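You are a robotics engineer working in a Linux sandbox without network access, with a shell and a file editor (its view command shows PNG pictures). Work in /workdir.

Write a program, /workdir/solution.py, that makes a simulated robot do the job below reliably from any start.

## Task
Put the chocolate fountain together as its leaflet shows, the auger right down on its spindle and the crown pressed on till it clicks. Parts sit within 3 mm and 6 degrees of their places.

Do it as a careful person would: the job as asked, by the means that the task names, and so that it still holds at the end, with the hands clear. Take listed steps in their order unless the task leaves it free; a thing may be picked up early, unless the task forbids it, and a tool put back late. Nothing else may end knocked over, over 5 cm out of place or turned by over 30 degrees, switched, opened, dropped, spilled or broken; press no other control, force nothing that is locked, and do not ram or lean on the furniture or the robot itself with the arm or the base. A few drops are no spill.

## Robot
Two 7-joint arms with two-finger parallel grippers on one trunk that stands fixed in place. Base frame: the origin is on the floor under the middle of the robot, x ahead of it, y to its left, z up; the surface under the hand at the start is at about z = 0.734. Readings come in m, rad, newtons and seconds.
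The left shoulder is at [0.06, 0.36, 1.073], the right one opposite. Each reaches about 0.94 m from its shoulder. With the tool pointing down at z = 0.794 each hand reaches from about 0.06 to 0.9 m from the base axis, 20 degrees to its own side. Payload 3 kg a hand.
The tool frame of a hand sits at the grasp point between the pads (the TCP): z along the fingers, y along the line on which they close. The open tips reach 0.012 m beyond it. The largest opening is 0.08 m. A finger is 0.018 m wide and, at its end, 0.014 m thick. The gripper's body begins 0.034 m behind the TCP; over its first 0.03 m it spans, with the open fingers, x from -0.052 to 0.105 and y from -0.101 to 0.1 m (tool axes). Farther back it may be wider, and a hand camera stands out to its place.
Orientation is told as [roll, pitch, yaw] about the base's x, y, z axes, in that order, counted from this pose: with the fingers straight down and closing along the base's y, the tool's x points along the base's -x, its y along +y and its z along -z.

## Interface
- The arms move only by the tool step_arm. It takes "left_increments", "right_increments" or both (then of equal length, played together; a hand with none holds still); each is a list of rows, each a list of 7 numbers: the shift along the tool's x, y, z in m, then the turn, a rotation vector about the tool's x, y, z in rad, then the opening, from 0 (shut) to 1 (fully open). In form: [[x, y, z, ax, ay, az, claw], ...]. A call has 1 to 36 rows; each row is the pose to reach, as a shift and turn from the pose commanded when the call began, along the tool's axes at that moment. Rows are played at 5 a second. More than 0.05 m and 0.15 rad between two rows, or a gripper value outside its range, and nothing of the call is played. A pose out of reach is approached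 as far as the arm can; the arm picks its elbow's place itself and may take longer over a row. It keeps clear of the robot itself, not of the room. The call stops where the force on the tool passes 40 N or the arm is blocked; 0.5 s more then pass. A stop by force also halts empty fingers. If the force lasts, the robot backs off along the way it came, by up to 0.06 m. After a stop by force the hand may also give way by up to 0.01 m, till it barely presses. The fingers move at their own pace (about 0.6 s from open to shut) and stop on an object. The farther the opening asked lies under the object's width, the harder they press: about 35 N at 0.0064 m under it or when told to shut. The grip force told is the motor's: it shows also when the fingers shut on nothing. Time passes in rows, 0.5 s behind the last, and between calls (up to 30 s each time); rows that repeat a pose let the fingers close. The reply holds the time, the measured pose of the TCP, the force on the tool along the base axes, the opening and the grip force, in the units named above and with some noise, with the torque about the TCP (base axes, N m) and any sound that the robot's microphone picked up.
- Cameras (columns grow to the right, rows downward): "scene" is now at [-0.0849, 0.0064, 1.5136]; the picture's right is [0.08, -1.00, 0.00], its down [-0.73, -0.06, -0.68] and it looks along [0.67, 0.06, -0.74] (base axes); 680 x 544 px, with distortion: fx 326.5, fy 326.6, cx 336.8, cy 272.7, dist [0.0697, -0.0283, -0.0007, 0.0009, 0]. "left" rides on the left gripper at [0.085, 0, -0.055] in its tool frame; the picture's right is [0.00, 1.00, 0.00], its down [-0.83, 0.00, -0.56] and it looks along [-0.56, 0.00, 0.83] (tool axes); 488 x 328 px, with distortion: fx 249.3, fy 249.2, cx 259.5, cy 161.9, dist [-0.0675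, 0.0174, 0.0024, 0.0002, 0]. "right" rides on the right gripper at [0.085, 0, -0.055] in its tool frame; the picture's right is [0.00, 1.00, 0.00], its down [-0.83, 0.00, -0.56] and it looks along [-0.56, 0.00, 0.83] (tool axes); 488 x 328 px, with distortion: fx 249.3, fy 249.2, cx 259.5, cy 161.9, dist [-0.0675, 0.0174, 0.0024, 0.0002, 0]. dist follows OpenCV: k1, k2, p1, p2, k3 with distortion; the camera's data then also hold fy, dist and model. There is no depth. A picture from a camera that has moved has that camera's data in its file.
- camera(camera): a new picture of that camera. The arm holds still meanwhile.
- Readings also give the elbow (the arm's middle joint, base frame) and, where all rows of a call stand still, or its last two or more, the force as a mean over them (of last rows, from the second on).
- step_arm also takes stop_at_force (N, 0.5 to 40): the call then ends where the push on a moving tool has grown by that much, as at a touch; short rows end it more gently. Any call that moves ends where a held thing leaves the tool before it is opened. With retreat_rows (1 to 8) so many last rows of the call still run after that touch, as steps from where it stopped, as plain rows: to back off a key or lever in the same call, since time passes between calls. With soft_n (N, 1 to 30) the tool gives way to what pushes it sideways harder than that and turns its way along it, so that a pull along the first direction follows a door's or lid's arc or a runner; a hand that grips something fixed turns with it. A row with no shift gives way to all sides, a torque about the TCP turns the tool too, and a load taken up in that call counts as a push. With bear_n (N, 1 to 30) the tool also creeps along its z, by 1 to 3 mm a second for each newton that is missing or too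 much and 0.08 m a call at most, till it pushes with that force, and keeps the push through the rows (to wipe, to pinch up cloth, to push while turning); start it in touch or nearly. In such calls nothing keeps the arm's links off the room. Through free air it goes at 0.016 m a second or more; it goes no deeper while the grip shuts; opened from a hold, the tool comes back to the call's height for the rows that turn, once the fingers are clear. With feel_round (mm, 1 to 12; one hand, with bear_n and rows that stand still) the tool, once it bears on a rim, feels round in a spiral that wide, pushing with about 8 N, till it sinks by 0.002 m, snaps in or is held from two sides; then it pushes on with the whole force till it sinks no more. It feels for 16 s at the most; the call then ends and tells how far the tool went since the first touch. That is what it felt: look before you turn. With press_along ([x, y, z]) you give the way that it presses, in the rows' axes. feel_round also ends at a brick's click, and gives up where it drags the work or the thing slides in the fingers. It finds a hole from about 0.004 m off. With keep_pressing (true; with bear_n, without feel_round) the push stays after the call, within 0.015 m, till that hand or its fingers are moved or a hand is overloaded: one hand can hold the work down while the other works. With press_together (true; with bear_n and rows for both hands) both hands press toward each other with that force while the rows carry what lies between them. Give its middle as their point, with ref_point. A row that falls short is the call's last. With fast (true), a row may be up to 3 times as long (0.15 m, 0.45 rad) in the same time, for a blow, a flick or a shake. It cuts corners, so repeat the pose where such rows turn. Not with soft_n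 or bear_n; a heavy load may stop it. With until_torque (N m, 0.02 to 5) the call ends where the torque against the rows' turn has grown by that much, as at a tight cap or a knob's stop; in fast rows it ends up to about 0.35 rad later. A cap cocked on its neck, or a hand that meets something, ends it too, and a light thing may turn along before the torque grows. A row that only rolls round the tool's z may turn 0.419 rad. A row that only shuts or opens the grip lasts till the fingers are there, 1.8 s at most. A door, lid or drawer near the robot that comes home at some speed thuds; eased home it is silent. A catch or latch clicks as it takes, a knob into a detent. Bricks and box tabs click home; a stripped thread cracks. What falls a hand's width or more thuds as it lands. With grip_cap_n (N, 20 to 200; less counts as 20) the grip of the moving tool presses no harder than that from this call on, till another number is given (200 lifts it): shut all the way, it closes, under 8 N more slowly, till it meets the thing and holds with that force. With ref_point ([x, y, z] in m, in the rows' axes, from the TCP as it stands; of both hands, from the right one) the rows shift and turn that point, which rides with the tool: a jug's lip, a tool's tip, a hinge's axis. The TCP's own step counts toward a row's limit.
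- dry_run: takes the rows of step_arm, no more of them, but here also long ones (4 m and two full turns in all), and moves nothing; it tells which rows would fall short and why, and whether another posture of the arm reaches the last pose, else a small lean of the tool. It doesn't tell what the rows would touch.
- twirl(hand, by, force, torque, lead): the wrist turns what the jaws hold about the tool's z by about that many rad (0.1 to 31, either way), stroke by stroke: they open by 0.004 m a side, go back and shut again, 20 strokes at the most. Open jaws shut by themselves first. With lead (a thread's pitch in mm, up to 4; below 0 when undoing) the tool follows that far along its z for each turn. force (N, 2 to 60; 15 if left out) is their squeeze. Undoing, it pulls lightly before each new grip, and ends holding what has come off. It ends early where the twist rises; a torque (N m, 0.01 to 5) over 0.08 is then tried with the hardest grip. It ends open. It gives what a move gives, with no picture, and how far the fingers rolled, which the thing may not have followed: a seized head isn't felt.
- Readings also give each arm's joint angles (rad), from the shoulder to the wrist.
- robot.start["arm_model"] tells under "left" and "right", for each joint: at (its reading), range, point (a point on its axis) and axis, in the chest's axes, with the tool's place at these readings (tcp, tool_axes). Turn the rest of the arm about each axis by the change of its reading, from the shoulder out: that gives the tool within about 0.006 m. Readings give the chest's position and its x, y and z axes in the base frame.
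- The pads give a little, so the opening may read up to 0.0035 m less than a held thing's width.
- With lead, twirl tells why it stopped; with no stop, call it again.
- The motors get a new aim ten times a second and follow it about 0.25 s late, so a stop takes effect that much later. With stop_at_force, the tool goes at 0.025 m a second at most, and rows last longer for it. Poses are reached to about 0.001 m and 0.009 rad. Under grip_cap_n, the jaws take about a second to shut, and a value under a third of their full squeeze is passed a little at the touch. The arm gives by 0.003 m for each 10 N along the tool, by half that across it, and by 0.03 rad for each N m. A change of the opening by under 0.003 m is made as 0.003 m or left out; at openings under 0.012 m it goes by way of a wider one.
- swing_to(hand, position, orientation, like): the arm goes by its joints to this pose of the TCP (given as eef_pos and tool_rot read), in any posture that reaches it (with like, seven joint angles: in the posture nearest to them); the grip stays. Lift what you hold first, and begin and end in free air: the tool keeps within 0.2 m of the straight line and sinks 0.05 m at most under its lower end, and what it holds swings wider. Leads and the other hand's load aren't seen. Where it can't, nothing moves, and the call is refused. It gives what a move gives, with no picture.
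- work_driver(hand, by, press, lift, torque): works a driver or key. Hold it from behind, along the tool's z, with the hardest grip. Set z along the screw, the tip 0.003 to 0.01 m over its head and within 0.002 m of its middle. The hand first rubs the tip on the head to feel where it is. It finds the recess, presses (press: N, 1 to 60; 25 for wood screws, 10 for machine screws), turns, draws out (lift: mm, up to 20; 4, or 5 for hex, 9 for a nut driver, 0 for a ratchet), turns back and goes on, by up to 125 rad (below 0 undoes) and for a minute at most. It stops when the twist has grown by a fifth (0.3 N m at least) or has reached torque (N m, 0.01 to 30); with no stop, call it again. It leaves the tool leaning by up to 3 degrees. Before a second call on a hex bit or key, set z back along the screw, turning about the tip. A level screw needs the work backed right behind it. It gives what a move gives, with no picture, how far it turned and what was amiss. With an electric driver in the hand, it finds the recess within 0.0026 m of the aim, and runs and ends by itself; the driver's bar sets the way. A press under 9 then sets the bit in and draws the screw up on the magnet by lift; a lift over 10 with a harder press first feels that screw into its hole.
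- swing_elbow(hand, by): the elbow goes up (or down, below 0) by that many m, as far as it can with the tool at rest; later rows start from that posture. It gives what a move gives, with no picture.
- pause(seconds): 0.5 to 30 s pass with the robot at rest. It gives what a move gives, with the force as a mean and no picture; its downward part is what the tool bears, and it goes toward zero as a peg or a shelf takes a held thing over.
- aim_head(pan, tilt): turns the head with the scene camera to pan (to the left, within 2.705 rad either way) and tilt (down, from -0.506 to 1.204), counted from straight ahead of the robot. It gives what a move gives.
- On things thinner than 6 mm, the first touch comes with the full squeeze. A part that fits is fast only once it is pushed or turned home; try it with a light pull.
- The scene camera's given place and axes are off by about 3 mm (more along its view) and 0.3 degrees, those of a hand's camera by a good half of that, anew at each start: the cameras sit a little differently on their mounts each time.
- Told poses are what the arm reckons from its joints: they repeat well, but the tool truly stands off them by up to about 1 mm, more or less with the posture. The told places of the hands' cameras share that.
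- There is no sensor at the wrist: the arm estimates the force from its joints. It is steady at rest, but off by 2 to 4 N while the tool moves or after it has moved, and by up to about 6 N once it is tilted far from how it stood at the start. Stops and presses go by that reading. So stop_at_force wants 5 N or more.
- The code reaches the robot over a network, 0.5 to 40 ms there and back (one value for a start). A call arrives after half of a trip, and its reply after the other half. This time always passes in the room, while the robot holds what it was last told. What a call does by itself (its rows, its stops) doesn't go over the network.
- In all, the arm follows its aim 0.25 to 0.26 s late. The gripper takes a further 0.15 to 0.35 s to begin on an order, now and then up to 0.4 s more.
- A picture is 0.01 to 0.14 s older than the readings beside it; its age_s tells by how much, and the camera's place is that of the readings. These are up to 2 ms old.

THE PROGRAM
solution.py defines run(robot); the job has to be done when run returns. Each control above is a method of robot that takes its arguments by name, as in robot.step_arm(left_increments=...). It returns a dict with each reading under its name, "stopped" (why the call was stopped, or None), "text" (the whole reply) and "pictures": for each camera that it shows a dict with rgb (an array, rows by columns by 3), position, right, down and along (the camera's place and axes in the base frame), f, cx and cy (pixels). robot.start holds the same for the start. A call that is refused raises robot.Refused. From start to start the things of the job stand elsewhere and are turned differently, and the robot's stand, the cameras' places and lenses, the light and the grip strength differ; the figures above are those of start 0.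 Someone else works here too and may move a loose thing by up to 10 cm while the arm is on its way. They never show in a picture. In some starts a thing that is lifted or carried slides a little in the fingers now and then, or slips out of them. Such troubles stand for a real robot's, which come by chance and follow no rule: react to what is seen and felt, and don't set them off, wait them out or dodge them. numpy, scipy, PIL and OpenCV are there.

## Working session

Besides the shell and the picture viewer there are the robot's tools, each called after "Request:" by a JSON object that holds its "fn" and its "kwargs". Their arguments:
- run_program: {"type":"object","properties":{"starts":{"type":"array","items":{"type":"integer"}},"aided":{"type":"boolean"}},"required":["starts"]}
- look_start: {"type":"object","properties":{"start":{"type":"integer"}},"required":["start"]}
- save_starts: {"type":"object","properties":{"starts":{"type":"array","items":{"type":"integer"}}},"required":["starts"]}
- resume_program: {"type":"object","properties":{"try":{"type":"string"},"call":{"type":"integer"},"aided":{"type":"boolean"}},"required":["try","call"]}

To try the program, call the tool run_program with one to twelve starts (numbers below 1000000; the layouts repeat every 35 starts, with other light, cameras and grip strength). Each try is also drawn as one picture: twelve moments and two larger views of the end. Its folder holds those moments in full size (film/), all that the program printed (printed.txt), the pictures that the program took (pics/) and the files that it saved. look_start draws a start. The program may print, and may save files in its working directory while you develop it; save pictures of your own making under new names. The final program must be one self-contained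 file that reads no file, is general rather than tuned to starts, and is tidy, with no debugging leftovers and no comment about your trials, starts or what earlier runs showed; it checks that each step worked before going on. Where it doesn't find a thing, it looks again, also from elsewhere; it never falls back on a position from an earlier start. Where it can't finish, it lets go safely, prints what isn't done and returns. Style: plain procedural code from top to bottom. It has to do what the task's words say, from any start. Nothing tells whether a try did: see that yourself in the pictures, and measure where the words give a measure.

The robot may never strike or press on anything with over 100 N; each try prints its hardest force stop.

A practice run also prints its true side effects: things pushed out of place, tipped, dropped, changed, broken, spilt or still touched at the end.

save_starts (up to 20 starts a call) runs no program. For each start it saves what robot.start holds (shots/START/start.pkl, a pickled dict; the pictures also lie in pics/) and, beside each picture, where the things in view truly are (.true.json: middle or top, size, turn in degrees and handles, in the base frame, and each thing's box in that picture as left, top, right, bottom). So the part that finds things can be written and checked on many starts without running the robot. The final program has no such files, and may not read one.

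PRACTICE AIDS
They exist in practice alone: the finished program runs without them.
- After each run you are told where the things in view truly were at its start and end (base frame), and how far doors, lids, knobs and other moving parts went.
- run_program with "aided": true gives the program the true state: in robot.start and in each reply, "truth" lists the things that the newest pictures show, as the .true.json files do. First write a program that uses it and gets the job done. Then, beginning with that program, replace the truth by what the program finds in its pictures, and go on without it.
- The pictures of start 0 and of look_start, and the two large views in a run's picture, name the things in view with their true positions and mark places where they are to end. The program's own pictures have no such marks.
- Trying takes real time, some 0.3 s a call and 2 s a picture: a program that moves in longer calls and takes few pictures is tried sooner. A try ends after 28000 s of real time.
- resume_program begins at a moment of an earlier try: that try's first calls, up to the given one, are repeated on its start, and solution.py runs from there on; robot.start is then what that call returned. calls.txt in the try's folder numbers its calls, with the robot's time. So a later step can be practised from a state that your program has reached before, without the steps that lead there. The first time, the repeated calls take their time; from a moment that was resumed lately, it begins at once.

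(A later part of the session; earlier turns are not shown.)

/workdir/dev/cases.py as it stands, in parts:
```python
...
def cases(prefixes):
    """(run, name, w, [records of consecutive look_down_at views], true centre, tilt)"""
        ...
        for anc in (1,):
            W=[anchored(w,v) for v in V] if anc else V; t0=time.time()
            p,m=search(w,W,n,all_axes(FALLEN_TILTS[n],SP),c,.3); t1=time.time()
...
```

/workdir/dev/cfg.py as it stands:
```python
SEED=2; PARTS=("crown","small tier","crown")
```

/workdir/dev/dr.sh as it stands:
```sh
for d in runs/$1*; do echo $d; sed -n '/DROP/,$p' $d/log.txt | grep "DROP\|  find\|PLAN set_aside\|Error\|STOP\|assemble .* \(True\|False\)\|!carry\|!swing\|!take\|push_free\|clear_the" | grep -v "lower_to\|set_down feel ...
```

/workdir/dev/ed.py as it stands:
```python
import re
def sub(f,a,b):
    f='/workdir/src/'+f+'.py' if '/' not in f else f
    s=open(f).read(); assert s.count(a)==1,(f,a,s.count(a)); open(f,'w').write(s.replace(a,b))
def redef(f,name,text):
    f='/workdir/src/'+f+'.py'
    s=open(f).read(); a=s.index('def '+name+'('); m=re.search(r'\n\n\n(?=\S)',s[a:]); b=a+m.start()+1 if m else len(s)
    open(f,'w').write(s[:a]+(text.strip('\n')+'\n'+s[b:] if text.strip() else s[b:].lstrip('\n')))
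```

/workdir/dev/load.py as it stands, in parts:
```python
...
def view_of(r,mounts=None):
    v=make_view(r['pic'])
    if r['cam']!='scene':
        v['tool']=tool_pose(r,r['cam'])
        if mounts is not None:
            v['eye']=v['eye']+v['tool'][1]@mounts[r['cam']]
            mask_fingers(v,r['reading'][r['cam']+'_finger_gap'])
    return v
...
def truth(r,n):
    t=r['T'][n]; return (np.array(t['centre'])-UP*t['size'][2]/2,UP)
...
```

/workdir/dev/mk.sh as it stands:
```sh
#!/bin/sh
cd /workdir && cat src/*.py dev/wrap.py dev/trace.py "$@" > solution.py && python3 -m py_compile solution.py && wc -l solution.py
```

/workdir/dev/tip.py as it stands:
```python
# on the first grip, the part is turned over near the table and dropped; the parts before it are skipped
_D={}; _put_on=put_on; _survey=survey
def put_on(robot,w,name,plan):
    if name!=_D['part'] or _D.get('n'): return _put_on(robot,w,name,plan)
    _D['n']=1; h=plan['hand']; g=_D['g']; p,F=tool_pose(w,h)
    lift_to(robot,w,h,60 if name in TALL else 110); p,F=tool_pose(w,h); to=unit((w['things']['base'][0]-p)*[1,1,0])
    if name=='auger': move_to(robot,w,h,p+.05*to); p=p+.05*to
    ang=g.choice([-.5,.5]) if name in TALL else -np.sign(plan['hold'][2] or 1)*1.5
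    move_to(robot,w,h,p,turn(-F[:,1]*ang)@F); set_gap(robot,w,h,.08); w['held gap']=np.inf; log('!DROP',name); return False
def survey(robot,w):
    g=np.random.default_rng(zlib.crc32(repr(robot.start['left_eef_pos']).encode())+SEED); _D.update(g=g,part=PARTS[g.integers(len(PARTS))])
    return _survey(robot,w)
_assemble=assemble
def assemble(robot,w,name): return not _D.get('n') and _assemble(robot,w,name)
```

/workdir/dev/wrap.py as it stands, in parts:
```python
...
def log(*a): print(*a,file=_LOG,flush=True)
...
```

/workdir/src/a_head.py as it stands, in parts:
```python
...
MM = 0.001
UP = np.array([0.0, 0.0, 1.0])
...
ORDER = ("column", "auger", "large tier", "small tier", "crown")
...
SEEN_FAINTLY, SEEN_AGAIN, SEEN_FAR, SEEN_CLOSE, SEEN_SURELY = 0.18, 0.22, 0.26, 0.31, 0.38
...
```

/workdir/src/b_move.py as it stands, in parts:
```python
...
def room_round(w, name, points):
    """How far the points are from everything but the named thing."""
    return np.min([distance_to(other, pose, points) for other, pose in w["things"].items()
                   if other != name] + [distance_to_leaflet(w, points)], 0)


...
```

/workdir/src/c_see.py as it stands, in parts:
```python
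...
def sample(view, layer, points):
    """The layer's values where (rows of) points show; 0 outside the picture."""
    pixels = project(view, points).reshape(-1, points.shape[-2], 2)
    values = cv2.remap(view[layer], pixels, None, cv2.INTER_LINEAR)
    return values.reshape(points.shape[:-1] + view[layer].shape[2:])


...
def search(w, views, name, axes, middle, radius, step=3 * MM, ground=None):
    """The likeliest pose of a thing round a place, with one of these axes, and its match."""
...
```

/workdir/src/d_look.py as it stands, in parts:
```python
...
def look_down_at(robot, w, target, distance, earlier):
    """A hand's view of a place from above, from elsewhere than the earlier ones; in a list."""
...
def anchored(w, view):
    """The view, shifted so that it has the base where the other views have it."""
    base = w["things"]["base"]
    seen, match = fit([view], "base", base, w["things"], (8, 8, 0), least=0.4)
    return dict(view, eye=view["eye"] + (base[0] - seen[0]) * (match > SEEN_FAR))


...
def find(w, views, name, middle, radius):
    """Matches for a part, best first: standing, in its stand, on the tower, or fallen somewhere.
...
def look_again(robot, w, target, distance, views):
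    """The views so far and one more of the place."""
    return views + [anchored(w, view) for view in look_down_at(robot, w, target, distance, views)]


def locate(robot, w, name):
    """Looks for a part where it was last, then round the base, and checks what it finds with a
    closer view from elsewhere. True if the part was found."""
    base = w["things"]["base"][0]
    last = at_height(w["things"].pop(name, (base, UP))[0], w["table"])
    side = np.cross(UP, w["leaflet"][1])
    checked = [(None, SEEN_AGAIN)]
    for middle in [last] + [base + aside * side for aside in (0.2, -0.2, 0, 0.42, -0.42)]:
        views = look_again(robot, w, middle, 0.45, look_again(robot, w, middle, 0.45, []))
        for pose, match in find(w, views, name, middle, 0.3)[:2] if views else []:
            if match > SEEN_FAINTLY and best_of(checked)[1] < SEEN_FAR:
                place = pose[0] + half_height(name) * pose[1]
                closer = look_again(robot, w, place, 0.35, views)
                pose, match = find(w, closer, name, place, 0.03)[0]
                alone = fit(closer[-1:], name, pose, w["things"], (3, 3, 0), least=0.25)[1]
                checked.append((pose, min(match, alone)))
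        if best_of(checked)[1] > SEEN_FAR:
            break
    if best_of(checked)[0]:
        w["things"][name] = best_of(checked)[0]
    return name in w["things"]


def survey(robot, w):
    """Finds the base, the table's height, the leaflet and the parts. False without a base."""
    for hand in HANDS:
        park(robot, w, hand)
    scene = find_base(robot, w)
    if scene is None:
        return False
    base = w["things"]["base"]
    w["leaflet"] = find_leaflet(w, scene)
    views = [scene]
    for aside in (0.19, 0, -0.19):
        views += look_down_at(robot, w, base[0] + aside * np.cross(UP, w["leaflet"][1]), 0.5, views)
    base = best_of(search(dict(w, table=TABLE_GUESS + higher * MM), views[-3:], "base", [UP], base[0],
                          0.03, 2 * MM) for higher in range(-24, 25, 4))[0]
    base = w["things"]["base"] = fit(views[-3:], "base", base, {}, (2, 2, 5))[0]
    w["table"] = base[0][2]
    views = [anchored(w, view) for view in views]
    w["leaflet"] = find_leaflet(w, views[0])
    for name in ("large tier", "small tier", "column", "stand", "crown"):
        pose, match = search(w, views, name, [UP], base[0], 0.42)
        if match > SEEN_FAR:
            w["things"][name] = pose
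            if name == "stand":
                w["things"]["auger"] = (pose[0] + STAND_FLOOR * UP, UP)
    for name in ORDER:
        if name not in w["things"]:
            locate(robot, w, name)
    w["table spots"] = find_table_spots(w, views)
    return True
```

View /tmp/a.png

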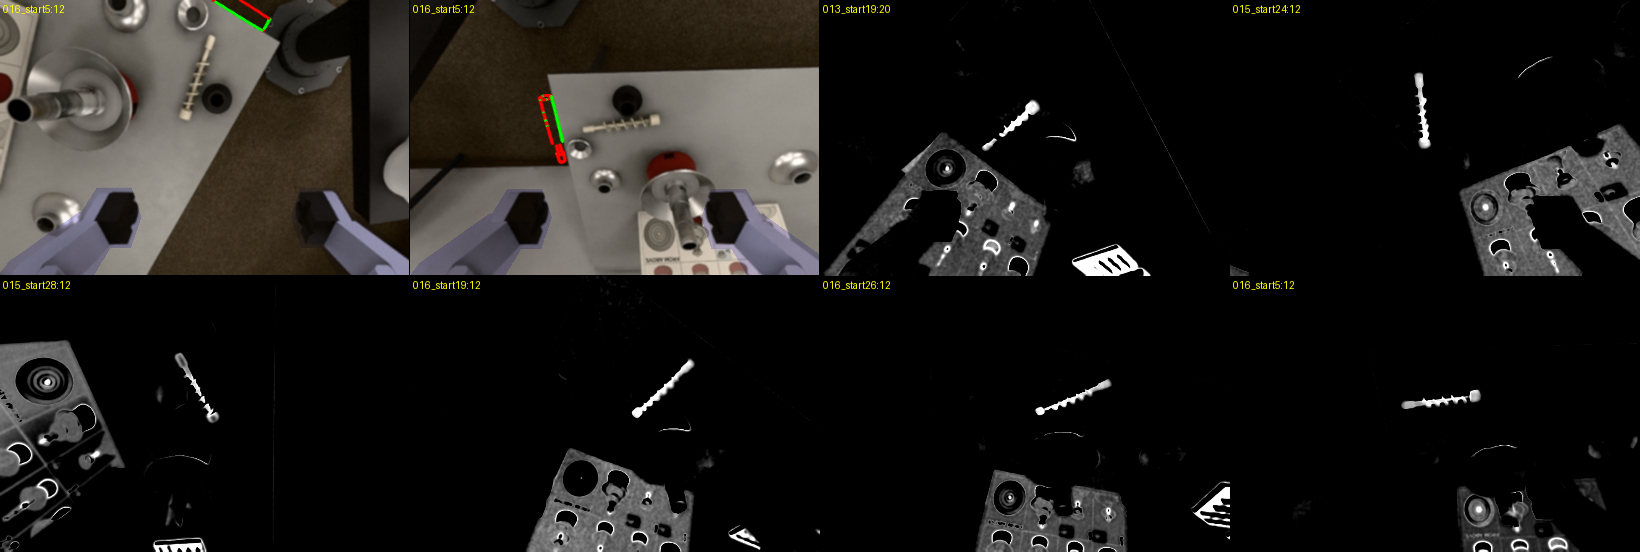

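```bash
cd /workdir && python3 - <<'E'
import sys; sys.path.insert(0,'dev')
from ed import *
redef('c_see','find_table_spots','''def against_table(w, view, spots):
    """The view's colours as logs of their ratio to the bare table's among the spots, or None."""
    bare = (room_round(w, None, spots) > 0.03) & (sample(view, "free", spots) > 0.9)
    if bare.sum() < 50:
        return None
    return np.log(np.maximum(view["rgb"], 5) / np.median(sample(view, "rgb", spots[bare]) + 1, 0))


def stress_cream(w, view):
    """The view, with edges counting less for the auger where nothing has its creamy colour."""
    ratio = against_table(w, view, w["table spots"])
    if ratio is None:
        return view
    red, green, blue = cv2.split(cv2.GaussianBlur(ratio, (0, 0), 1.5))
    cream = np.clip((red - blue) / 0.08, 0, 1) * np.clip(green / 0.2 + 1.5, 0, 1)
    cream = cv2.dilate(cv2.erode(cream, np.ones((3, 3))), np.ones((25, 25)))
    return dict(view, tints=view["tints"] * (0.5 + 0.5 * cream[..., None]))


def find_table_spots(w, views):
    """Spots that are surely on the table: between the things that stand on it, and well inside
    stretches that several views show in the colour that it has there."""
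    card, back = w["leaflet"]
    places = np.array([card] + [foot for foot, _ in w["things"].values()])
    between = np.random.default_rng(0).dirichlet([0.2] * len(places), 2000) @ places
    between[:, 2] = w["table"]
    grid = w["things"]["base"][0] + np.mgrid[-90:90, -90:90, :1].T[0] * 5 * MM
    votes = np.zeros(grid.shape[:2])
    for view in views:
        ratio = against_table(w, view, between)
        if ratio is not None:
            plain = (np.abs(ratio.mean(2)) < 0.3) & (np.ptp(ratio, axis=2) < 0.1)
            votes += sample(dict(view, vote=np.where(plain, 1, -0.4) * view["free"]), "vote", grid)
    margin = cv2.distanceTransform(np.uint8(np.pad(votes, 1) > 1.5), cv2.DIST_L2, 5) * 5 * MM
    nearby = (np.linalg.norm(grid - grid[90, 90], axis=2) < 0.38) & ((grid - card) @ back < 0)
    return np.vstack([between, grid[nearby & (margin[1:-1, 1:-1] > 0.06)]])
''')
sub('d_look','''    return views + [anchored(w, view) for view in look_down_at(robot, w, target, distance, views)]''','''    return views + [stress_cream(w, anchored(w, view))
                    for view in look_down_at(robot, w, target, distance, views)]''')
sub('d_look','''    for name in ORDER:
        if name not in w["things"]:
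            locate(robot, w, name)
    w["table spots"] = find_table_spots(w, views)
''','''    w["table spots"] = find_table_spots(w, views)
    for name in ORDER:
        if name not in w["things"]:
            locate(robot, w, name)
''')
sub('/workdir/dev/cases.py',"[anchored(w,v) for v in V] if","[stress_cream(w,anchored(w,v)) for v in V] if")
sub('/workdir/dev/cases.py',"            yield","            w['table spots']=find_table_spots(dict(w,things={o:truth(R[3],o) for o in ('base','stand')+ORDER if o in R[3]['T']}),[view_of(r,M) for r in R[:4]])\n            yield")
E
(N=auger SP=6 python3 dev/cases.py 016 > /tmp/c1.txt 2>&1 &) ; N=auger SP=6 python3 dev/cases.py 015 013_start19 013_start9; echo; cat /tmp/c1.txt;  echo 'SEED=2; PARTS=("crown",)' > dev/cfg.py; sed -i "s/if name=='auger': move_to/if name in('auger','crown'): move_to/; s/60 if name in TALL else 110/60 if name in TALL else 85/" dev/tip.py; sh dev/mk.sh dev/cfg.py dev/tip.py
```

```text
013_start19:20 auger tt90 z12 | table 0.35 e1 (14s) fount 0.35 e1 (26s)
013_start9:44 auger tt131 z60 | table 0.24 e244 (14s) fount 0.53 e1 (23s)
015_start24:12 auger tt90 z12 | table 0.47 e1 (15s) fount 0.15 e337 (19s)
015_start25:12 auger tt90 z13 | table 0.36 e1 (15s) fount 0.17 e102 (23s)
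015_start25:57 auger tt90 z12 | table 0.39 e1 (15s) fount 0.18 e71 (9s)
015_start28:12 auger tt90 z12 | table 0.37 e1 (12s) fount 0.17 e300 (8s)

016_start19:12 auger tt90 z12 | table 0.41 e1 (17s) fount 0.41 e1 (25s)
016_start26:12 auger tt90 z12 | table 0.31 e1 (15s) fount 0.31 e1 (20s)
016_start5:12 auger tt90 z12 | table 0.34 e2 (17s) fount 0.21 e326 (21s)
016_start5:32 auger tt90 z12 | table 0.40 e2 (18s) fount 0.19 e329 (21s)
1577 solution.py
```

Request:
{"fn": "run_program", "kwargs": {"starts": [29,4,31,21], "aided": true}}

```text
start 29: the program ran to its end; ended at 266 s after 171 calls; force stops 0; side effects: none; picture: runs/018_start29/film.png
truly, at the start (base frame, m): fountain base middle [0.681, 0.041, 0.774], turned -123.0 degrees; fountain column middle [0.582, 0.211, 0.795], turned -173.0 degrees; fountain auger middle [0.495, 0.059, 0.818], turned -119.0 degrees; large fountain tier middle [0.806, 0.233, 0.744], turned 47.0 degrees; small fountain tier middle [0.592, -0.119, 0.742], turned 63.0 degrees; fountain crown middle [0.452, -0.027, 0.736], turned -124.0 degrees; auger stand middle [0.495, 0.059, 0.748], turned -119.0 degrees; fountain leaflet middle [0.916, -0.115, 0.858], turned -142.0 degrees
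truly, at the end (base frame, m): fountain base middle [0.681, 0.041, 0.774], turned -123.0 degrees; fountain column middle [0.681, 0.042, 0.861], turned 172.0 degrees; fountain auger middle [0.681, 0.041, 0.876], turned -119.0 degrees; large fountain tier middle [0.681, 0.041, 0.843], turned 17.0 degrees; small fountain tier middle [0.682, 0.042, 0.89], turned 82.0 degrees; fountain crown middle [0.681, 0.042, 0.93], turned -111.0 degrees
The fountain is put together.

start 4: the program ran to its end; ended at 612 s after 284 calls; force stops 0; side effects: fountain crown on the floor; picture: runs/018_start4/film.png
truly, at the start (base frame, m): fountain base middle [0.756, 0.153, 0.778], turned -129.0 degrees; fountain column middle [0.787, 0.386, 0.799], turned 69.0 degrees; fountain auger middle [0.579, 0.176, 0.822], turned -132.0 degrees; large fountain tier middle [0.902, 0.328, 0.748], turned 121.0 degrees; small fountain tier middle [0.655, -0.061, 0.746], turned 115.0 degrees; fountain crown middle [0.509, 0.051, 0.74], turned -68.0 degrees; auger stand middle [0.579, 0.176, 0.752], turned -132.0 degrees
truly, at the end (base frame, m): fountain base middle [0.756, 0.153, 0.778], turned -129.0 degrees; fountain column middle [0.757, 0.153, 0.865], turned 54.0 degrees; fountain auger middle [0.757, 0.154, 0.88], turned -132.0 degrees; large fountain tier middle [0.757, 0.153, 0.847], turned 83.0 degrees; small fountain tier middle [0.757, 0.153, 0.894], turned 126.0 degrees; fountain crown middle [0.408, -0.096, 0.022], turned -47.0 degrees
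Not done: these parts are not on the fountain: crown

start 31: the program ran to its end; ended at 359 s after 216 calls; force stops 1, the hardest at 49 N; side effects: none; picture: runs/018_start31/film.png
truly, at the start (base frame, m): fountain base middle [0.584, 0.094, 0.776], turned -6.0 degrees; fountain column middle [0.532, 0.245, 0.797], turned 76.0 degrees; fountain auger middle [0.432, -0.042, 0.82], turned -92.0 degrees; large fountain tier middle [0.699, 0.304, 0.746], turned -41.0 degrees; small fountain tier middle [0.644, -0.106, 0.744], turned -13.0 degrees; fountain crown middle [0.54, -0.112, 0.738], turned 149.0 degrees; auger stand middle [0.432, -0.042, 0.75], turned -92.0 degrees
truly, at the end (base frame, m): fountain base middle [0.584, 0.094, 0.776], turned -6.0 degrees; fountain column middle [0.584, 0.095, 0.863], turned 66.0 degrees; fountain auger middle [0.584, 0.094, 0.878], turned -78.0 degrees; large fountain tier middle [0.584, 0.095, 0.845], turned -83.0 degrees; small fountain tier middle [0.584, 0.095, 0.892], turned 24.0 degrees; fountain crown middle [0.584, 0.095, 0.932], turned 46.0 degrees
The fountain is put together.

start 21: the program ran to its end; ended at 715 s after 355 calls; force stops 1, the hardest at 49 N; side effects: fountain crown on the floor; picture: runs/018_start21/film.png
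truly, at the start (base frame, m): fountain base middle [0.652, 0.079, 0.773], turned 68.0 degrees; fountain column middle [0.576, 0.293, 0.794], turned 139.0 degrees; fountain auger middle [0.415, 0.092, 0.817], turned -134.0 degrees; large fountain tier middle [0.729, 0.337, 0.743], turned -147.0 degrees; small fountain tier middle [0.582, -0.112, 0.741], turned -22.0 degrees; fountain crown middle [0.499, -0.017, 0.735], turned -175.0 degrees; auger stand middle [0.415, 0.092, 0.746], turned -134.0 degrees
truly, at the end (base frame, m): fountain base middle [0.652, 0.079, 0.773], turned 68.0 degrees; fountain column middle [0.679, 0.085, 0.863], turned 125.0 degrees; fountain auger middle [0.685, 0.086, 0.875], turned -110.0 degrees; large fountain tier middle [0.671, 0.083, 0.846], turned -174.0 degrees; small fountain tier middle [0.692, 0.087, 0.889], turned 0.0 degrees; fountain crown middle [0.261, -0.387, 0.005], turned -158.0 degrees
Not done: these parts are not on the fountain: crown
```

```bash
cd /workdir && sh dev/dr.sh 018 12
```

```text
runs/018_start21
!DROP crown
 crown m 0.47 tilt 0.0 err [-0.1 0.4 -0.2] tt 0 r 147 z 11
 crown m 0.44 tilt 0.0 err [ 0.2 0.6 -0.2] tt 0 r 147 z 11
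 crown m 0.46 tilt 0.0 err [-0.6 0.9 -0.2] tt 0 r 146 z 11
 crown m 0.42 tilt 0.0 err [-0.2 0.9 -0.2] tt 0 r 146 z 11
 crown m 0.48 tilt 0.0 err [-0.5 1.4 1.3] tt 0 r 146 z 10
 crown m 0.43 tilt 0.0 err [-0.3 1.1 1.3] tt 0 r 146 z 10
 crown m 0.48 tilt 0.0 err [-0.2 1.5 1.1] tt 0 r 145 z 10
 crown m 0.45 tilt 0.0 err [-0.4 1.4 1.1] tt 0 r 145 z 10
 STOP let_go set_gap None thud [-3.8, 0.0, -0.2] [-0.2, -1.0, 1.0]
 STOP let_go move_to None thud [-1.1, 0.5, 0.6] [-0.2, -0.8, 1.1]
 crown m 0.17 tilt 90.6 err [352.8 449.1 899.4] tt 180 r 608 z -719
runs/018_start29
!DROP crown
 crown m 0.50 tilt 0.0 err [ 0.7 -0.5 0.2] tt 0 r 138 z 11
 crown m 0.53 tilt 0.0 err [ 0.6 -0.6 0.2] tt 0 r 138 z 11
 assemble crown True
 STOP press_crown feel_along row 24 (right hand): the force on the tool cha
runs/018_start31
!DROP crown
 crown m 0.47 tilt 180.0 err [-0.4 0.5 0.3] tt 180 r 133 z 11
 crown m 0.44 tilt 180.0 err [-0.3 0.4 0.3] tt 180 r 133 z 11
PLAN set_aside crown right grip 5 lean 130 cost 14.5
 crown m 0.48 tilt 0.0 err [-0.7 0.3 0.3] tt 0 r 293 z 11
 crown m 0.46 tilt 0.0 err [-0.3 0.2 0.3] tt 0 r 293 z 11
 assemble crown True
 STOP press_crown feel_along row 23 (left hand): the force on the tool chan
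runs/018_start4
!DROP crown
 crown m 0.27 tilt 0.0 err [350.8 250.6 928.3] tt 69 r 428 z -708
 crown m 0.28 tilt 24.9 err [349.1 248.7 924.2] tt 69 r 428 z -708
PLAN set_aside crown left grip 21 lean 0 cost 0.3
 !take crown False gap 0.0796 table err 0.6
 crown m 0.26 tilt 69.0 err [428.3 -7.1 730.3] tt 69 r 428 z -708
 crown m 0.18 tilt 69.0 err [428.3 -7.7 730.3] tt 69 r 428 z -708
 crown m 0.13 tilt 104.4 err [271.9 219. 824.7] tt 69 r 428 z -708
 crown m 0.23 tilt 76.9 err [384.9 297.9 836.2] tt 69 r 428 z -708
 crown m 0.19 tilt 102.8 err [331.2 304.9 868.8] tt 69 r 428 z -708
 crown m 0.22 tilt 141.9 err [319.4 189.5 837.8] tt 69 r 428 z -708
 crown m 0.21 tilt 157.0 err [357.6 244.7 959.1] tt 69 r 428 z -708
```

```bash
cd /workdir && sed -n '/DROP/,$p' runs/018_start21/log.txt | grep -v "search\|on_tower\|fit find\|look_down_at\|  find\|fit locate" | tr -s ' ' | sed 's/true tilt/tt/' | cut -c1-125 | head -64; grep -n "STOP" runs/018_start31/log.txt | grep -v "changed" | cut -c1-200
```

```text
!DROP crown
 !locate crown True
PLAN assemble crown left grip 21 lean 0 cost 0.9 [ 0.6 0.1 -0. 1.9 -0. 1.1 1.2] t 231.5
 pic 34 left reach_for
 fit reach_for crown (7, 7, 5) m 0.58 d [-0. -0.4 -0.1] tilt 0.0 err [ 0.2 0.1 -0.3] tt 0
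 fit reach_for crown (2, 2, 2) m 0.58 d [-0. 0. 0.] tilt 0.0 err [ 0.2 0.1 -0.3] tt 0
 pic 35 left reach_for
 fit reach_for crown (3, 3, 3) m 0.50 d [ 0.1 0.5 -0.1] tilt 0.0 err [ 0.2 0.6 -0.4] tt 0
 fit reach_for crown (2, 2, 2) m 0.50 d [-0.2 -0.2 0.2] tilt 0.0 err [ 0.1 0.3 -0.2] tt 0
 reach_for crown True
 take crown True gap 0.0541 table err -0.2
 carry crown True h 256.1 F [0.0, -0.2, 0.6] gap 0.0541
 pic 36 left look_at_held
 fit look_at_held crown (1.5, 1, 0) m 0.56 d [-0.7 -0.2 0. ] tilt 0.2 err [-0.2 -0.1 -0.1] tt 0
 fit look_at_held crown (6, 1, 16) m 0.57 d [-0.5 0.1 -0.3] tilt 0.2 err [ 0. 0.1 -0.4] tt 0
 pic 37 left look_at_held
 fit look_at_held crown (1.5, 1, 0) m 0.57 d [-0.3 -0.3 0. ] tilt 0.4 err [-0.5 0.1 0.3] tt 0
 fit look_at_held crown (6, 1, 16) m 0.60 d [ 0.3 0.3 -0.6] tilt 0.2 err [-0. 0.6 -0.3] tt 0
 fit see_tower column (4, 4, 0) m 0.14 d [ 1.2 -5.4 0. ] tilt 0.0 err [-22.2 -7.3 -3.1] tt 21
 !line_up crown False h 244.5 F [-1.8, -0.7, 2.2] gap 0.0541
 carry crown True h 26.1 F [-2.4, -0.9, 0.0] gap 0.0541
 !put_on crown False
 !locate crown True
PLAN assemble crown right grip 21 lean 15 cost 0.9 [ 0.7 0. -0. 2.1 -0.1 0.7 0.2] t 280.4
 pic 41 right reach_for
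 fit reach_for crown (7, 7, 5) m 0.59 d [-0.3 -0.7 1.2] tilt 0.0 err [-0.6 0.3 1. ] tt 0
 fit reach_for crown (2, 2, 2) m 0.59 d [-0. 0. 0.] tilt 0.0 err [-0.6 0.3 1. ] tt 0
 pic 42 right reach_for
 fit reach_for crown (3, 3, 3) m 0.57 d [-0. -0.1 0.3] tilt 0.0 err [-0.6 0.2 1.3] tt 0
 fit reach_for crown (2, 2, 2) m 0.57 d [-0.1 -0. 0. ] tilt 0.0 err [-0.7 0.1 1.3] tt 0
 reach_for crown True
 take crown True gap 0.054 table err 1.3
 carry crown True h 255.7 F [-0.5, -0.2, 0.5] gap 0.054
 pic 43 right look_at_held
 fit look_at_held crown (1.5, 1, 0) m 0.51 d [0. 0.1 0. ] tilt 0.4 err [-0.6 -0.5 1. ] tt 0
 fit look_at_held crown (6, 1, 16) m 0.53 d [ 0.4 0.4 -0.2] tilt 0.6 err [-0.2 -0.2 0.8] tt 0
 pic 44 right look_at_held
 fit look_at_held crown (1.5, 1, 0) m 0.49 d [ 0.1 -0.2 0. ] tilt 0.4 err [-0.9 -0.6 1.9] tt 0
 fit look_at_held crown (6, 1, 16) m 0.52 d [ 0.8 0.2 -0.4] tilt 0.6 err [-0.3 -0.2 1.5] tt 0
 fit see_tower column (4, 4, 0) m 0.08 d [-2.4 -1.4 0. ] tilt 0.0 err [-25.7 -3.3 -1.6] tt 21
 !line_up crown False h 244.6 F [-0.4, -0.4, 1.2] gap 0.054
 carry crown True h 27.1 F [-0.1, -1.6, 0.5] gap 0.054
 STOP set_down feel_along stopped in row 5 (right hand): the force on the tool changed [-2.2, 0.9, 0.0] [-0.5, -1.1, 1.0]
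 !put_on crown False
 !locate crown True
PLAN assemble crown right grip 21 lean 15 cost 1.0 [ 0.7 0. -0. 2.1 0.1 0.8 -0.5] t 329.0
 pic 48 right reach_for
 fit reach_for crown (7, 7, 5) m 0.57 d [ 0.4 -1.7 -0.1] tilt 0.0 err [ 0.1 -0.6 1.2] tt 0
 fit reach_for crown (2, 2, 2) m 0.57 d [-0. -0. 0.] tilt 0.0 err [ 0.1 -0.6 1.2] tt 0
 pic 49 right reach_for
 fit reach_for crown (3, 3, 3) m 0.53 d [-0.3 -0.1 -0. ] tilt 0.0 err [-0.2 -0.7 1.2] tt 0
 fit reach_for crown (2, 2, 2) m 0.54 d [ 0.2 0.2 -0.1] tilt 0.0 err [ 0. -0.5 1.1] tt 0
 reach_for crown True
 take crown True gap 0.054 table err 1.1
 carry crown True h 256.1 F [-0.7, -0.6, 0.5] gap 0.054
 pic 50 right look_at_held
 fit look_at_held crown (1.5, 1, 0) m 0.37 d [1.1 1.7 0. ] tilt 0.9 err [1. 1.9 0.2] tt 1
 fit look_at_held crown (6, 1, 16) m 0.52 d [ 0.1 -0.2 0.8] tilt 0.6 err [0.1 0.1 1. ] tt 1
 pic 51 right look_at_held
 fit look_at_held crown (1.5, 1, 0) m 0.50 d [-0.2 -0.3 0. ] tilt 0.8 err [-0.6 -0.3 1.6] tt 1
 fit look_at_held crown (6, 1, 16) m 0.53 d [ 0.1 0.2 -0.3] tilt 0.7 err [-0.3 0.2 1.3] tt 1
 fit see_tower column (4, 4, 0) m 0.09 d [-2.1 5. 0. ] tilt 0.0 err [-25.4 3.2 -1.9] tt 21
 !line_up crown False h 243.5 F [0.0, -0.7, 2.0] gap 0.054
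 carry crown True h 27.8 F [-0.6, -0.5, 1.6] gap 0.054
148:    STOP put_on move_to stopped in row 16 (left hand): the force on the tool passed   [3.1, -0.5, -4.6] [0.6, 1.0, 0.8]
149:    STOP put_on set_gap None thud [1.5, -0.1, -2.6] [0.4, -0.5, 0.3]
```

```bash
cd /workdir && grep -n "STOP\|DROP" runs/018_start21/log.txt | grep -v "changed" | cut -c1-120; grep -l "passed" runs/*/log.txt; python3 - <<'E'
import sys; sys.path.insert(0,'dev')
from ed import *
sub('d_look','''def locate(''','''def follow_base(w, views):
    """Notes where the base stands, with all that is on it, in case it has been moved."""
    before = w["things"]["base"][0]
    pose, match = search(dict(w, things={}), views, "base", [UP], before, 0.12)
    if match > SEEN_CLOSE and np.linalg.norm(pose[0] - before) > 4 * MM:
        for name in ["base"] + w["done"]:
            w["things"][name] = (w["things"][name][0] + pose[0] - before, UP)


def locate(''')
sub('d_look','''        for pose, match in find(w, views, name, middle, 0.3)[:2] if views else []:''','''        if not views:
            continue
        follow_base(w, views)
        for pose, match in find(w, views, name, middle, 0.3)[:2]:''')
E
echo 'SEED=3; PARTS=ORDER; RANGE=(0.15,1.0)' > dev/cfg.py; sh dev/mk.sh dev/cfg.py dev/drop.py
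```

```text
151:    STOP put_on move_to stopped in row 14 (left hand): the force on the tool passed   [-0.6, 0.3, 1.2] [0.0, -0.2, 1
152:!DROP crown
278:    STOP let_go set_gap None thud [-3.8, 0.0, -0.2] [-0.2, -1.0, 1.0]
279:    STOP let_go move_to None thud [-1.1, 0.5, 0.6] [-0.2, -0.8, 1.1]
runs/018_start21/log.txt
runs/018_start31/log.txt
1592 solution.py
```

Request:
{"fn": "run_program", "kwargs": {"starts": [2,6,8,12,15,16,23,33,34], "aided": true}}

```text
start 2: the program ran to its end; ended at 243 s after 155 calls; force stops 0; side effects: none; picture: runs/019_start2/film.png
truly, at the start (base frame, m): fountain base middle [0.661, 0.083, 0.78], turned 60.0 degrees; fountain column middle [0.744, 0.315, 0.801], turned 98.0 degrees; fountain auger middle [0.46, -0.008, 0.824], turned -115.0 degrees; large fountain tier middle [0.894, 0.186, 0.75], turned -44.0 degrees; small fountain tier middle [0.543, -0.15, 0.748], turned 22.0 degrees; fountain crown middle [0.385, -0.074, 0.742], turned 178.0 degrees; auger stand middle [0.46, -0.008, 0.754], turned -115.0 degrees; fountain leaflet middle [0.839, -0.172, 0.864], turned -124.0 degrees
truly, at the end (base frame, m): fountain base middle [0.661, 0.083, 0.78], turned 60.0 degrees; fountain column middle [0.661, 0.083, 0.867], turned 84.0 degrees; fountain auger middle [0.661, 0.083, 0.882], turned -65.0 degrees; large fountain tier middle [0.661, 0.083, 0.849], turned -119.0 degrees; small fountain tier middle [0.661, 0.083, 0.896], turned -13.0 degrees; fountain crown middle [0.385, -0.074, 0.742], turned 178.0 degrees
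Not done: these parts are not on the fountain: crown

start 6: the program ran to its end; ended at 354 s after 231 calls; force stops 0; side effects: none; picture: runs/019_start6/film.png
truly, at the start (base frame, m): fountain base middle [0.72, 0.035, 0.784], turned 147.0 degrees; fountain column middle [0.752, 0.314, 0.805], turned -17.0 degrees; fountain auger middle [0.555, 0.096, 0.828], turned -133.0 degrees; large fountain tier middle [0.9, 0.138, 0.754], turned 133.0 degrees; small fountain tier middle [0.523, -0.053, 0.752], turned 126.0 degrees; fountain crown middle [0.611, -0.104, 0.746], turned -140.0 degrees; auger stand middle [0.555, 0.096, 0.757], turned -133.0 degrees
truly, at the end (base frame, m): fountain base middle [0.72, 0.035, 0.784], turned 147.0 degrees; fountain column middle [0.719, 0.036, 0.871], turned -31.0 degrees; fountain auger middle [0.72, 0.035, 0.886], turned -150.0 degrees; large fountain tier middle [0.719, 0.036, 0.853], turned 69.0 degrees; small fountain tier middle [0.719, 0.036, 0.9], turned 99.0 degrees; fountain crown middle [0.611, -0.104, 0.746], turned -140.0 degrees
Not done: these parts are not on the fountain: crown

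start 8: the program ran to its end; ended at 143 s after 91 calls; force stops 0; side effects: none; picture: runs/019_start8/film.png
truly, at the start (base frame, m): fountain base middle [0.651, -0.008, 0.771], turned -132.0 degrees; fountain column middle [0.387, 0.053, 0.792], turned -56.0 degrees; fountain auger middle [0.432, -0.039, 0.815], turned -150.0 degrees; large fountain tier middle [0.767, 0.187, 0.741], turned 56.0 degrees; small fountain tier middle [0.516, -0.173, 0.739], turned 3.0 degrees; fountain crown middle [0.382, -0.125, 0.733], turned 163.0 degrees; fountain leaflet middle [0.798, -0.176, 0.855], turned -135.0 degrees; auger stand middle [0.432, -0.039, 0.745], turned -150.0 degrees
truly, at the end (base frame, m): fountain base middle [0.651, -0.008, 0.771], turned -132.0 degrees; fountain column middle [0.651, -0.008, 0.858], turned -71.0 degrees; fountain auger middle [0.651, -0.008, 0.873], turned -127.0 degrees; large fountain tier middle [0.767, 0.187, 0.741], turned 56.0 degrees; small fountain tier middle [0.516, -0.173, 0.739], turned 3.0 degrees; fountain crown middle [0.382, -0.125, 0.733], turned 163.0 degrees
Not done: these parts are not on the fountain: large tier, small tier, crown

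start 12: the program ran to its end; ended at 234 s after 97 calls; force stops 0; side effects: none; picture: runs/019_start12/film.png
truly, at the start (base frame, m): fountain base middle [0.746, 0.112, 0.781], turned -63.0 degrees; fountain column middle [0.586, 0.054, 0.802], turned 45.0 degrees; fountain auger middle [0.675, -0.079, 0.825], turned -88.0 degrees; large fountain tier middle [0.562, 0.231, 0.751], turned 43.0 degrees; small fountain tier middle [0.828, -0.042, 0.749], turned 37.0 degrees; fountain crown middle [0.761, -0.146, 0.743], turned 169.0 degrees; auger stand middle [0.675, -0.079, 0.754], turned -88.0 degrees
truly, at the end (base frame, m): fountain base middle [0.746, 0.112, 0.781], turned -63.0 degrees; fountain column middle [0.746, 0.112, 0.868], turned -123.0 degrees; fountain auger middle [0.675, -0.079, 0.825], turned -88.0 degrees; large fountain tier middle [0.562, 0.231, 0.751], turned 43.0 degrees; small fountain tier middle [0.828, -0.042, 0.749], turned 37.0 degrees; fountain crown middle [0.761, -0.146, 0.743], turned 169.0 degrees
Not done: these parts are not on the fountain: auger, large tier, small tier, crown

start 15: the program ran to its end; ended at 132 s after 87 calls; force stops 0; side effects: none; picture: runs/019_start15/film.png
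truly, at the start (base frame, m): fountain base middle [0.612, 0.175, 0.782], turned -39.0 degrees; fountain column middle [0.782, 0.081, 0.803], turned 156.0 degrees; fountain auger middle [0.505, 0.048, 0.826], turned -106.0 degrees; large fountain tier middle [0.834, 0.292, 0.752], turned 33.0 degrees; small fountain tier middle [0.692, -0.057, 0.75], turned -162.0 degrees; fountain crown middle [0.575, -0.013, 0.744], turned 30.0 degrees; fountain leaflet middle [0.916, -0.083, 0.866], turned -131.0 degrees; auger stand middle [0.505, 0.048, 0.756], turned -106.0 degrees
truly, at the end (base frame, m): fountain base middle [0.612, 0.175, 0.782], turned -39.0 degrees; fountain column middle [0.612, 0.175, 0.869], turned 156.0 degrees; fountain auger middle [0.612, 0.175, 0.884], turned -99.0 degrees; large fountain tier middle [0.834, 0.292, 0.752], turned 33.0 degrees; small fountain tier middle [0.692, -0.057, 0.75], turned -162.0 degrees; fountain crown middle [0.575, -0.013, 0.744], turned 30.0 degrees
Not done: these parts are not on the fountain: large tier, small tier, crown

start 16: the program ran to its end; ended at 265 s after 142 calls; force stops 0; side effects: none; picture: runs/019_start16/film.png
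truly, at the start (base frame, m): fountain base middle [0.681, -0.107, 0.772], turned -60.0 degrees; fountain column middle [0.713, 0.11, 0.793], turned 132.0 degrees; fountain auger middle [0.472, -0.153, 0.816], turned -170.0 degrees; large fountain tier middle [0.866, -0.036, 0.742], turned -44.0 degrees; small fountain tier middle [0.549, -0.285, 0.74], turned 26.0 degrees; fountain crown middle [0.33, -0.122, 0.734], turned 139.0 degrees; fountain leaflet middle [0.789, -0.352, 0.856], turned -149.0 degrees; auger stand middle [0.472, -0.153, 0.745], turned -170.0 degrees
truly, at the end (base frame, m): fountain base middle [0.681, -0.107, 0.772], turned -60.0 degrees; fountain column middle [0.68, -0.108, 0.859], turned 117.0 degrees; fountain auger middle [0.681, -0.107, 0.874], turned -170.0 degrees; large fountain tier middle [0.878, 0.033, 0.742], turned -45.0 degrees; small fountain tier middle [0.549, -0.285, 0.74], turned 26.0 degrees; fountain crown middle [0.33, -0.122, 0.734], turned 139.0 degrees
Not done: these parts are not on the fountain: large tier, small tier, crown

start 23: the program ran to its end; ended at 271 s after 163 calls; force stops 0; side effects: none; picture: runs/019_start23/film.png
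truly, at the start (base frame, m): fountain base middle [0.709, 0.026, 0.771], turned 138.0 degrees; fountain column middle [0.604, 0.119, 0.792], turned -111.0 degrees; fountain auger middle [0.471, 0.033, 0.815], turned -141.0 degrees; large fountain tier middle [0.903, 0.177, 0.741], turned -126.0 degrees; small fountain tier middle [0.579, -0.176, 0.739], turned -133.0 degrees; fountain crown middle [0.548, -0.06, 0.733], turned 113.0 degrees; fountain leaflet middle [0.897, -0.156, 0.855], turned -147.0 degrees; auger stand middle [0.471, 0.033, 0.745], turned -141.0 degrees
truly, at the end (base frame, m): fountain base middle [0.709, 0.026, 0.771], turned 138.0 degrees; fountain column middle [0.709, 0.026, 0.858], turned -126.0 degrees; fountain auger middle [0.709, 0.026, 0.873], turned -145.0 degrees; large fountain tier middle [0.709, 0.026, 0.84], turned 167.0 degrees; small fountain tier middle [0.709, 0.026, 0.887], turned 128.0 degrees; fountain crown middle [0.548, -0.06, 0.733], turned 113.0 degrees
Not done: these parts are not on the fountain: crown

start 33: the program ran to its end; ended at 246 s after 139 calls; force stops 0; side effects: none; picture: runs/019_start33/film.png
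truly, at the start (base frame, m): fountain base middle [0.695, 0.112, 0.778], turned -123.0 degrees; fountain column middle [0.717, 0.309, 0.799], turned 46.0 degrees; fountain auger middle [0.55, -0.012, 0.822], turned -119.0 degrees; large fountain tier middle [0.889, 0.293, 0.748], turned 52.0 degrees; small fountain tier middle [0.627, -0.123, 0.746], turned 13.0 degrees; fountain crown middle [0.447, 0.015, 0.74], turned 53.0 degrees; auger stand middle [0.55, -0.012, 0.751], turned -119.0 degrees; fountain leaflet middle [0.958, -0.047, 0.861], turned -132.0 degrees
truly, at the end (base frame, m): fountain base middle [0.695, 0.112, 0.778], turned -123.0 degrees; fountain column middle [0.696, 0.112, 0.865], turned 30.0 degrees; fountain auger middle [0.695, 0.112, 0.88], turned -133.0 degrees; large fountain tier middle [0.889, 0.293, 0.748], turned 52.0 degrees; small fountain tier middle [0.627, -0.123, 0.746], turned 13.0 degrees; fountain crown middle [0.447, 0.015, 0.74], turned 53.0 degrees
Not done: these parts are not on the fountain: large tier, small tier, crown

start 34: the program ran to its end; ended at 174 s after 111 calls; force stops 0; side effects: none; picture: runs/019_start34/film.png
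truly, at the start (base frame, m): fountain base middle [0.609, 0.125, 0.789], turned -72.0 degrees; fountain column middle [0.509, 0.38, 0.81], turned -59.0 degrees; fountain auger middle [0.57, -0.043, 0.833], turned -111.0 degrees; large fountain tier middle [0.67, 0.361, 0.759], turned 89.0 degrees; small fountain tier middle [0.709, -0.113, 0.757], turned -5.0 degrees; fountain crown middle [0.461, -0.106, 0.751], turned 15.0 degrees; auger stand middle [0.57, -0.043, 0.762], turned -111.0 degrees
truly, at the end (base frame, m): fountain base middle [0.609, 0.125, 0.789], turned -72.0 degrees; fountain column middle [0.608, 0.125, 0.876], turned -89.0 degrees; fountain auger middle [0.609, 0.125, 0.891], turned -146.0 degrees; large fountain tier middle [0.608, 0.124, 0.858], turned 64.0 degrees; small fountain tier middle [0.709, -0.113, 0.757], turned -5.0 degrees; fountain crown middle [0.461, -0.106, 0.751], turned 15.0 degrees
Not done: these parts are not on the fountain: small tier, crown
```

```bash
cd /workdir && sh dev/dr.sh 019 8
```

```text
runs/019_start12
!DROP column h 121 r 69
 !carry column False h 121.3 F [-1.9, 0.2, -0.1] gap 0.038
 column m 0.26 tilt 90.0 err [ 94.1 80.5 -82.8] tt 86 r 8 z 105
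 column m 0.28 tilt 86.5 err [-0.1 -1.1 -1.1] tt 86 r 8 z 105
PLAN set_aside column left grip 118 lean 90 cost 5.9
 column m 0.36 tilt 0.0 err [-1.3 3. -1.8] tt 0 r 340 z 72
 column m 0.31 tilt 0.0 err [-1.1 2.8 -1.8] tt 0 r 340 z 72
 assemble column True
runs/019_start15
!DROP auger h 229 r 90
 !carry auger False h 229.1 F [0.6, -0.8, -0.6] gap 0.0198
 auger m 0.48 tilt 0.0 err [-1.4 0.7 0.1] tt 0 r 107 z 85
 auger m 0.54 tilt 0.0 err [-1.3 0.1 0.1] tt 0 r 107 z 85
 assemble auger True
runs/019_start16
!DROP auger h 230 r 59
 !carry auger False h 229.8 F [-1.7, 1.8, 1.0] gap 0.0198
 auger m 0.42 tilt 28.2 err [-0.9 -0.1 -0.2] tt 28 r 42 z 173
 auger m 0.41 tilt 28.2 err [-0.8 0.1 -0.6] tt 28 r 42 z 173
PLAN set_aside auger right grip 156 lean 10 cost 0.7
 auger m 0.55 tilt 0.0 err [-0.7 0. -0. ] tt 0 r 202 z 85
 auger m 0.56 tilt 0.0 err [-0.9 0. -0. ] tt 0 r 202 z 85
 assemble auger True
runs/019_start2
!DROP small tier h 81 r 178
 !carry small tier False h 80.7 F [1.7, -1.4, -2.9] gap 0.0468
 small tier m 0.62 tilt 0.0 err [ 1.7 -0.3 -0.2] tt 0 r 203 z 17
 small tier m 0.59 tilt 0.0 err [ 1.8 -0.2 -0.2] tt 0 r 203 z 17
 assemble small tier True
runs/019_start23
!DROP small tier h 257 r 49
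 !carry small tier False h 257.0 F [0.4, -1.1, 2.1] gap 0.0473
 small tier m 0.40 tilt 0.0 err [-0.6 0.2 0.6] tt 0 r 261 z 16
 small tier m 0.58 tilt 0.0 err [-0.9 0.7 0.6] tt 0 r 261 z 16
 !swing come_over
 !take small tier False gap 0.08 table err 0.6
 small tier m 0.61 tilt 0.0 err [-0.4 0.1 0.6] tt 0 r 261 z 16
 small tier m 0.60 tilt 0.0 err [-0.5 0.4 0.6] tt 0 r 261 z 16
runs/019_start33
!DROP auger h 231 r 59
 !carry auger False h 230.8 F [-0.1, 0.7, -1.8] gap 0.0198
 auger m 0.39 tilt 26.9 err [ 0.8 -0.2 0.1] tt 26 r 38 z 171
 auger m 0.41 tilt 26.2 err [ 0.6 -0.3 0.4] tt 26 r 38 z 171
PLAN set_aside auger left grip 156 lean 0 cost 0.4
 auger m 0.62 tilt 0.0 err [ 1.6 1.4 -0.2] tt 0 r 195 z 85
 auger m 0.63 tilt 0.0 err [ 1.9 0.9 -0.2] tt 0 r 195 z 85
 STOP lift_to move_to row 11 (left hand): the held thing left the tool; thu
runs/019_start34
!DROP large tier h 122 r 139
 !carry large tier False h 121.6 F [1.8, -0.9, 2.3] gap 0.0533
 large tier m 0.63 tilt 0.0 err [ 0. -1.2 0. ] tt 0 r 148 z 19
 large tier m 0.60 tilt 0.0 err [-0.3 -1.2 0. ] tt 0 r 148 z 19
 assemble large tier True
runs/019_start6
!DROP small tier h 86 r 167
 !carry small tier False h 85.7 F [-0.6, 1.9, -2.4] gap 0.047
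 small tier m 0.54 tilt 0.0 err [ 0.3 -1.3 -0.1] tt 0 r 165 z 17
 small tier m 0.54 tilt 0.0 err [ 0.2 -1. -0.1] tt 0 r 165 z 17
 STOP put_on carry row 6 (left hand): the held thing left the tool; [0.5, 2
 !carry small tier False h 76.2 F [0.5, 2.3, -0.9] gap 0.0
 small tier m 0.55 tilt 0.0 err [-0.6 -0. -0.6] tt 0 r 153 z 18
 small tier m 0.55 tilt 0.0 err [-0.7 -0. -0.6] tt 0 r 153 z 18
runs/019_start8
!DROP auger h 231 r 123
 !carry auger False h 230.8 F [-1.0, -2.3, 1.6] gap 0.0199
 auger m 0.48 tilt 0.0 err [ 1.1 -1.9 -0.5] tt 0 r 121 z 86
 auger m 0.47 tilt 0.0 err [ 0.9 -2. -0.5] tt 0 r 121 z 86
 assemble auger True
```

```bash
cd /workdir && grep -B3 '!swing' runs/019_start23/log.txt | cut -c1-170; grep -c '!swing' runs/01[2-9]*/log.txt | grep -v ":0"; grep -h REFUSED runs/01[2-9]*/log.txt | sort | uniq -c; grep -n "swing_to" runs/019_start23/calls.txt | sed -n '1,2p' | cut -c1-300; cat src/*.py > /tmp/s.py; awk 'length>100{print FILENAME":"FNR": "$0}' src/*.py; python3 -m pyflakes /tmp/s.py; python3 -m pycodestyle --max-line-length=100 /tmp/s.py | head
```

```text
  !locate small tier True
PLAN assemble small tier left grip 28.5 lean -45 cost 0.4 [ 1.1  0.7 -0.1  1.1 -0.7  1.6 -1.2] t 198.1
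    REFUSED swing_to swing it found no way there; nothing moved
  !swing come_over
runs/012_start2/log.txt:1
runs/015_start25/log.txt:6
runs/016_start25/log.txt:3
runs/017_start0/log.txt:1
runs/019_start2/log.txt:1
runs/019_start23/log.txt:1
     15     REFUSED swing_to swing it found no way there; nothing moved
1:1 2.1 s swing_to
3:3 5.6 s swing_to
src/b_move.py:377:                                          open_gap(grip), in_the_way_anyhow(w, name, pose[0]))[1]).any()
src/d_look.py:75:     heights = np.arange(FITS[name]["seat"], min(FITS[name]["entry"], FITS[name]["seat"] + 45) + 4, 6)
src/d_look.py:158:     base = best_of(search(dict(w, table=TABLE_GUESS + higher * MM), views[-3:], "base", [UP], base[0],
src/e_task.py:46:     for shift, enough in ((7, 7, 5), SEEN_CLOSE), ((3, 3, 3), SEEN_AGAIN if any(tilt) else SEEN_CLOSE):
src/e_task.py:123:     return missing < 2 * MM or move_to(robot, w, hand, tool_pose(w, hand)[0] + missing * UP, step=0.016)
src/e_task.py:254:         play(robot, w, hand, np.zeros((8, 3)), np.outer(np.arange(1, 9) / 8 * 0.3 * way, UP), bear_n=4,
python3.13: No module named pyflakes
python3.13: No module named pycodestyle
```

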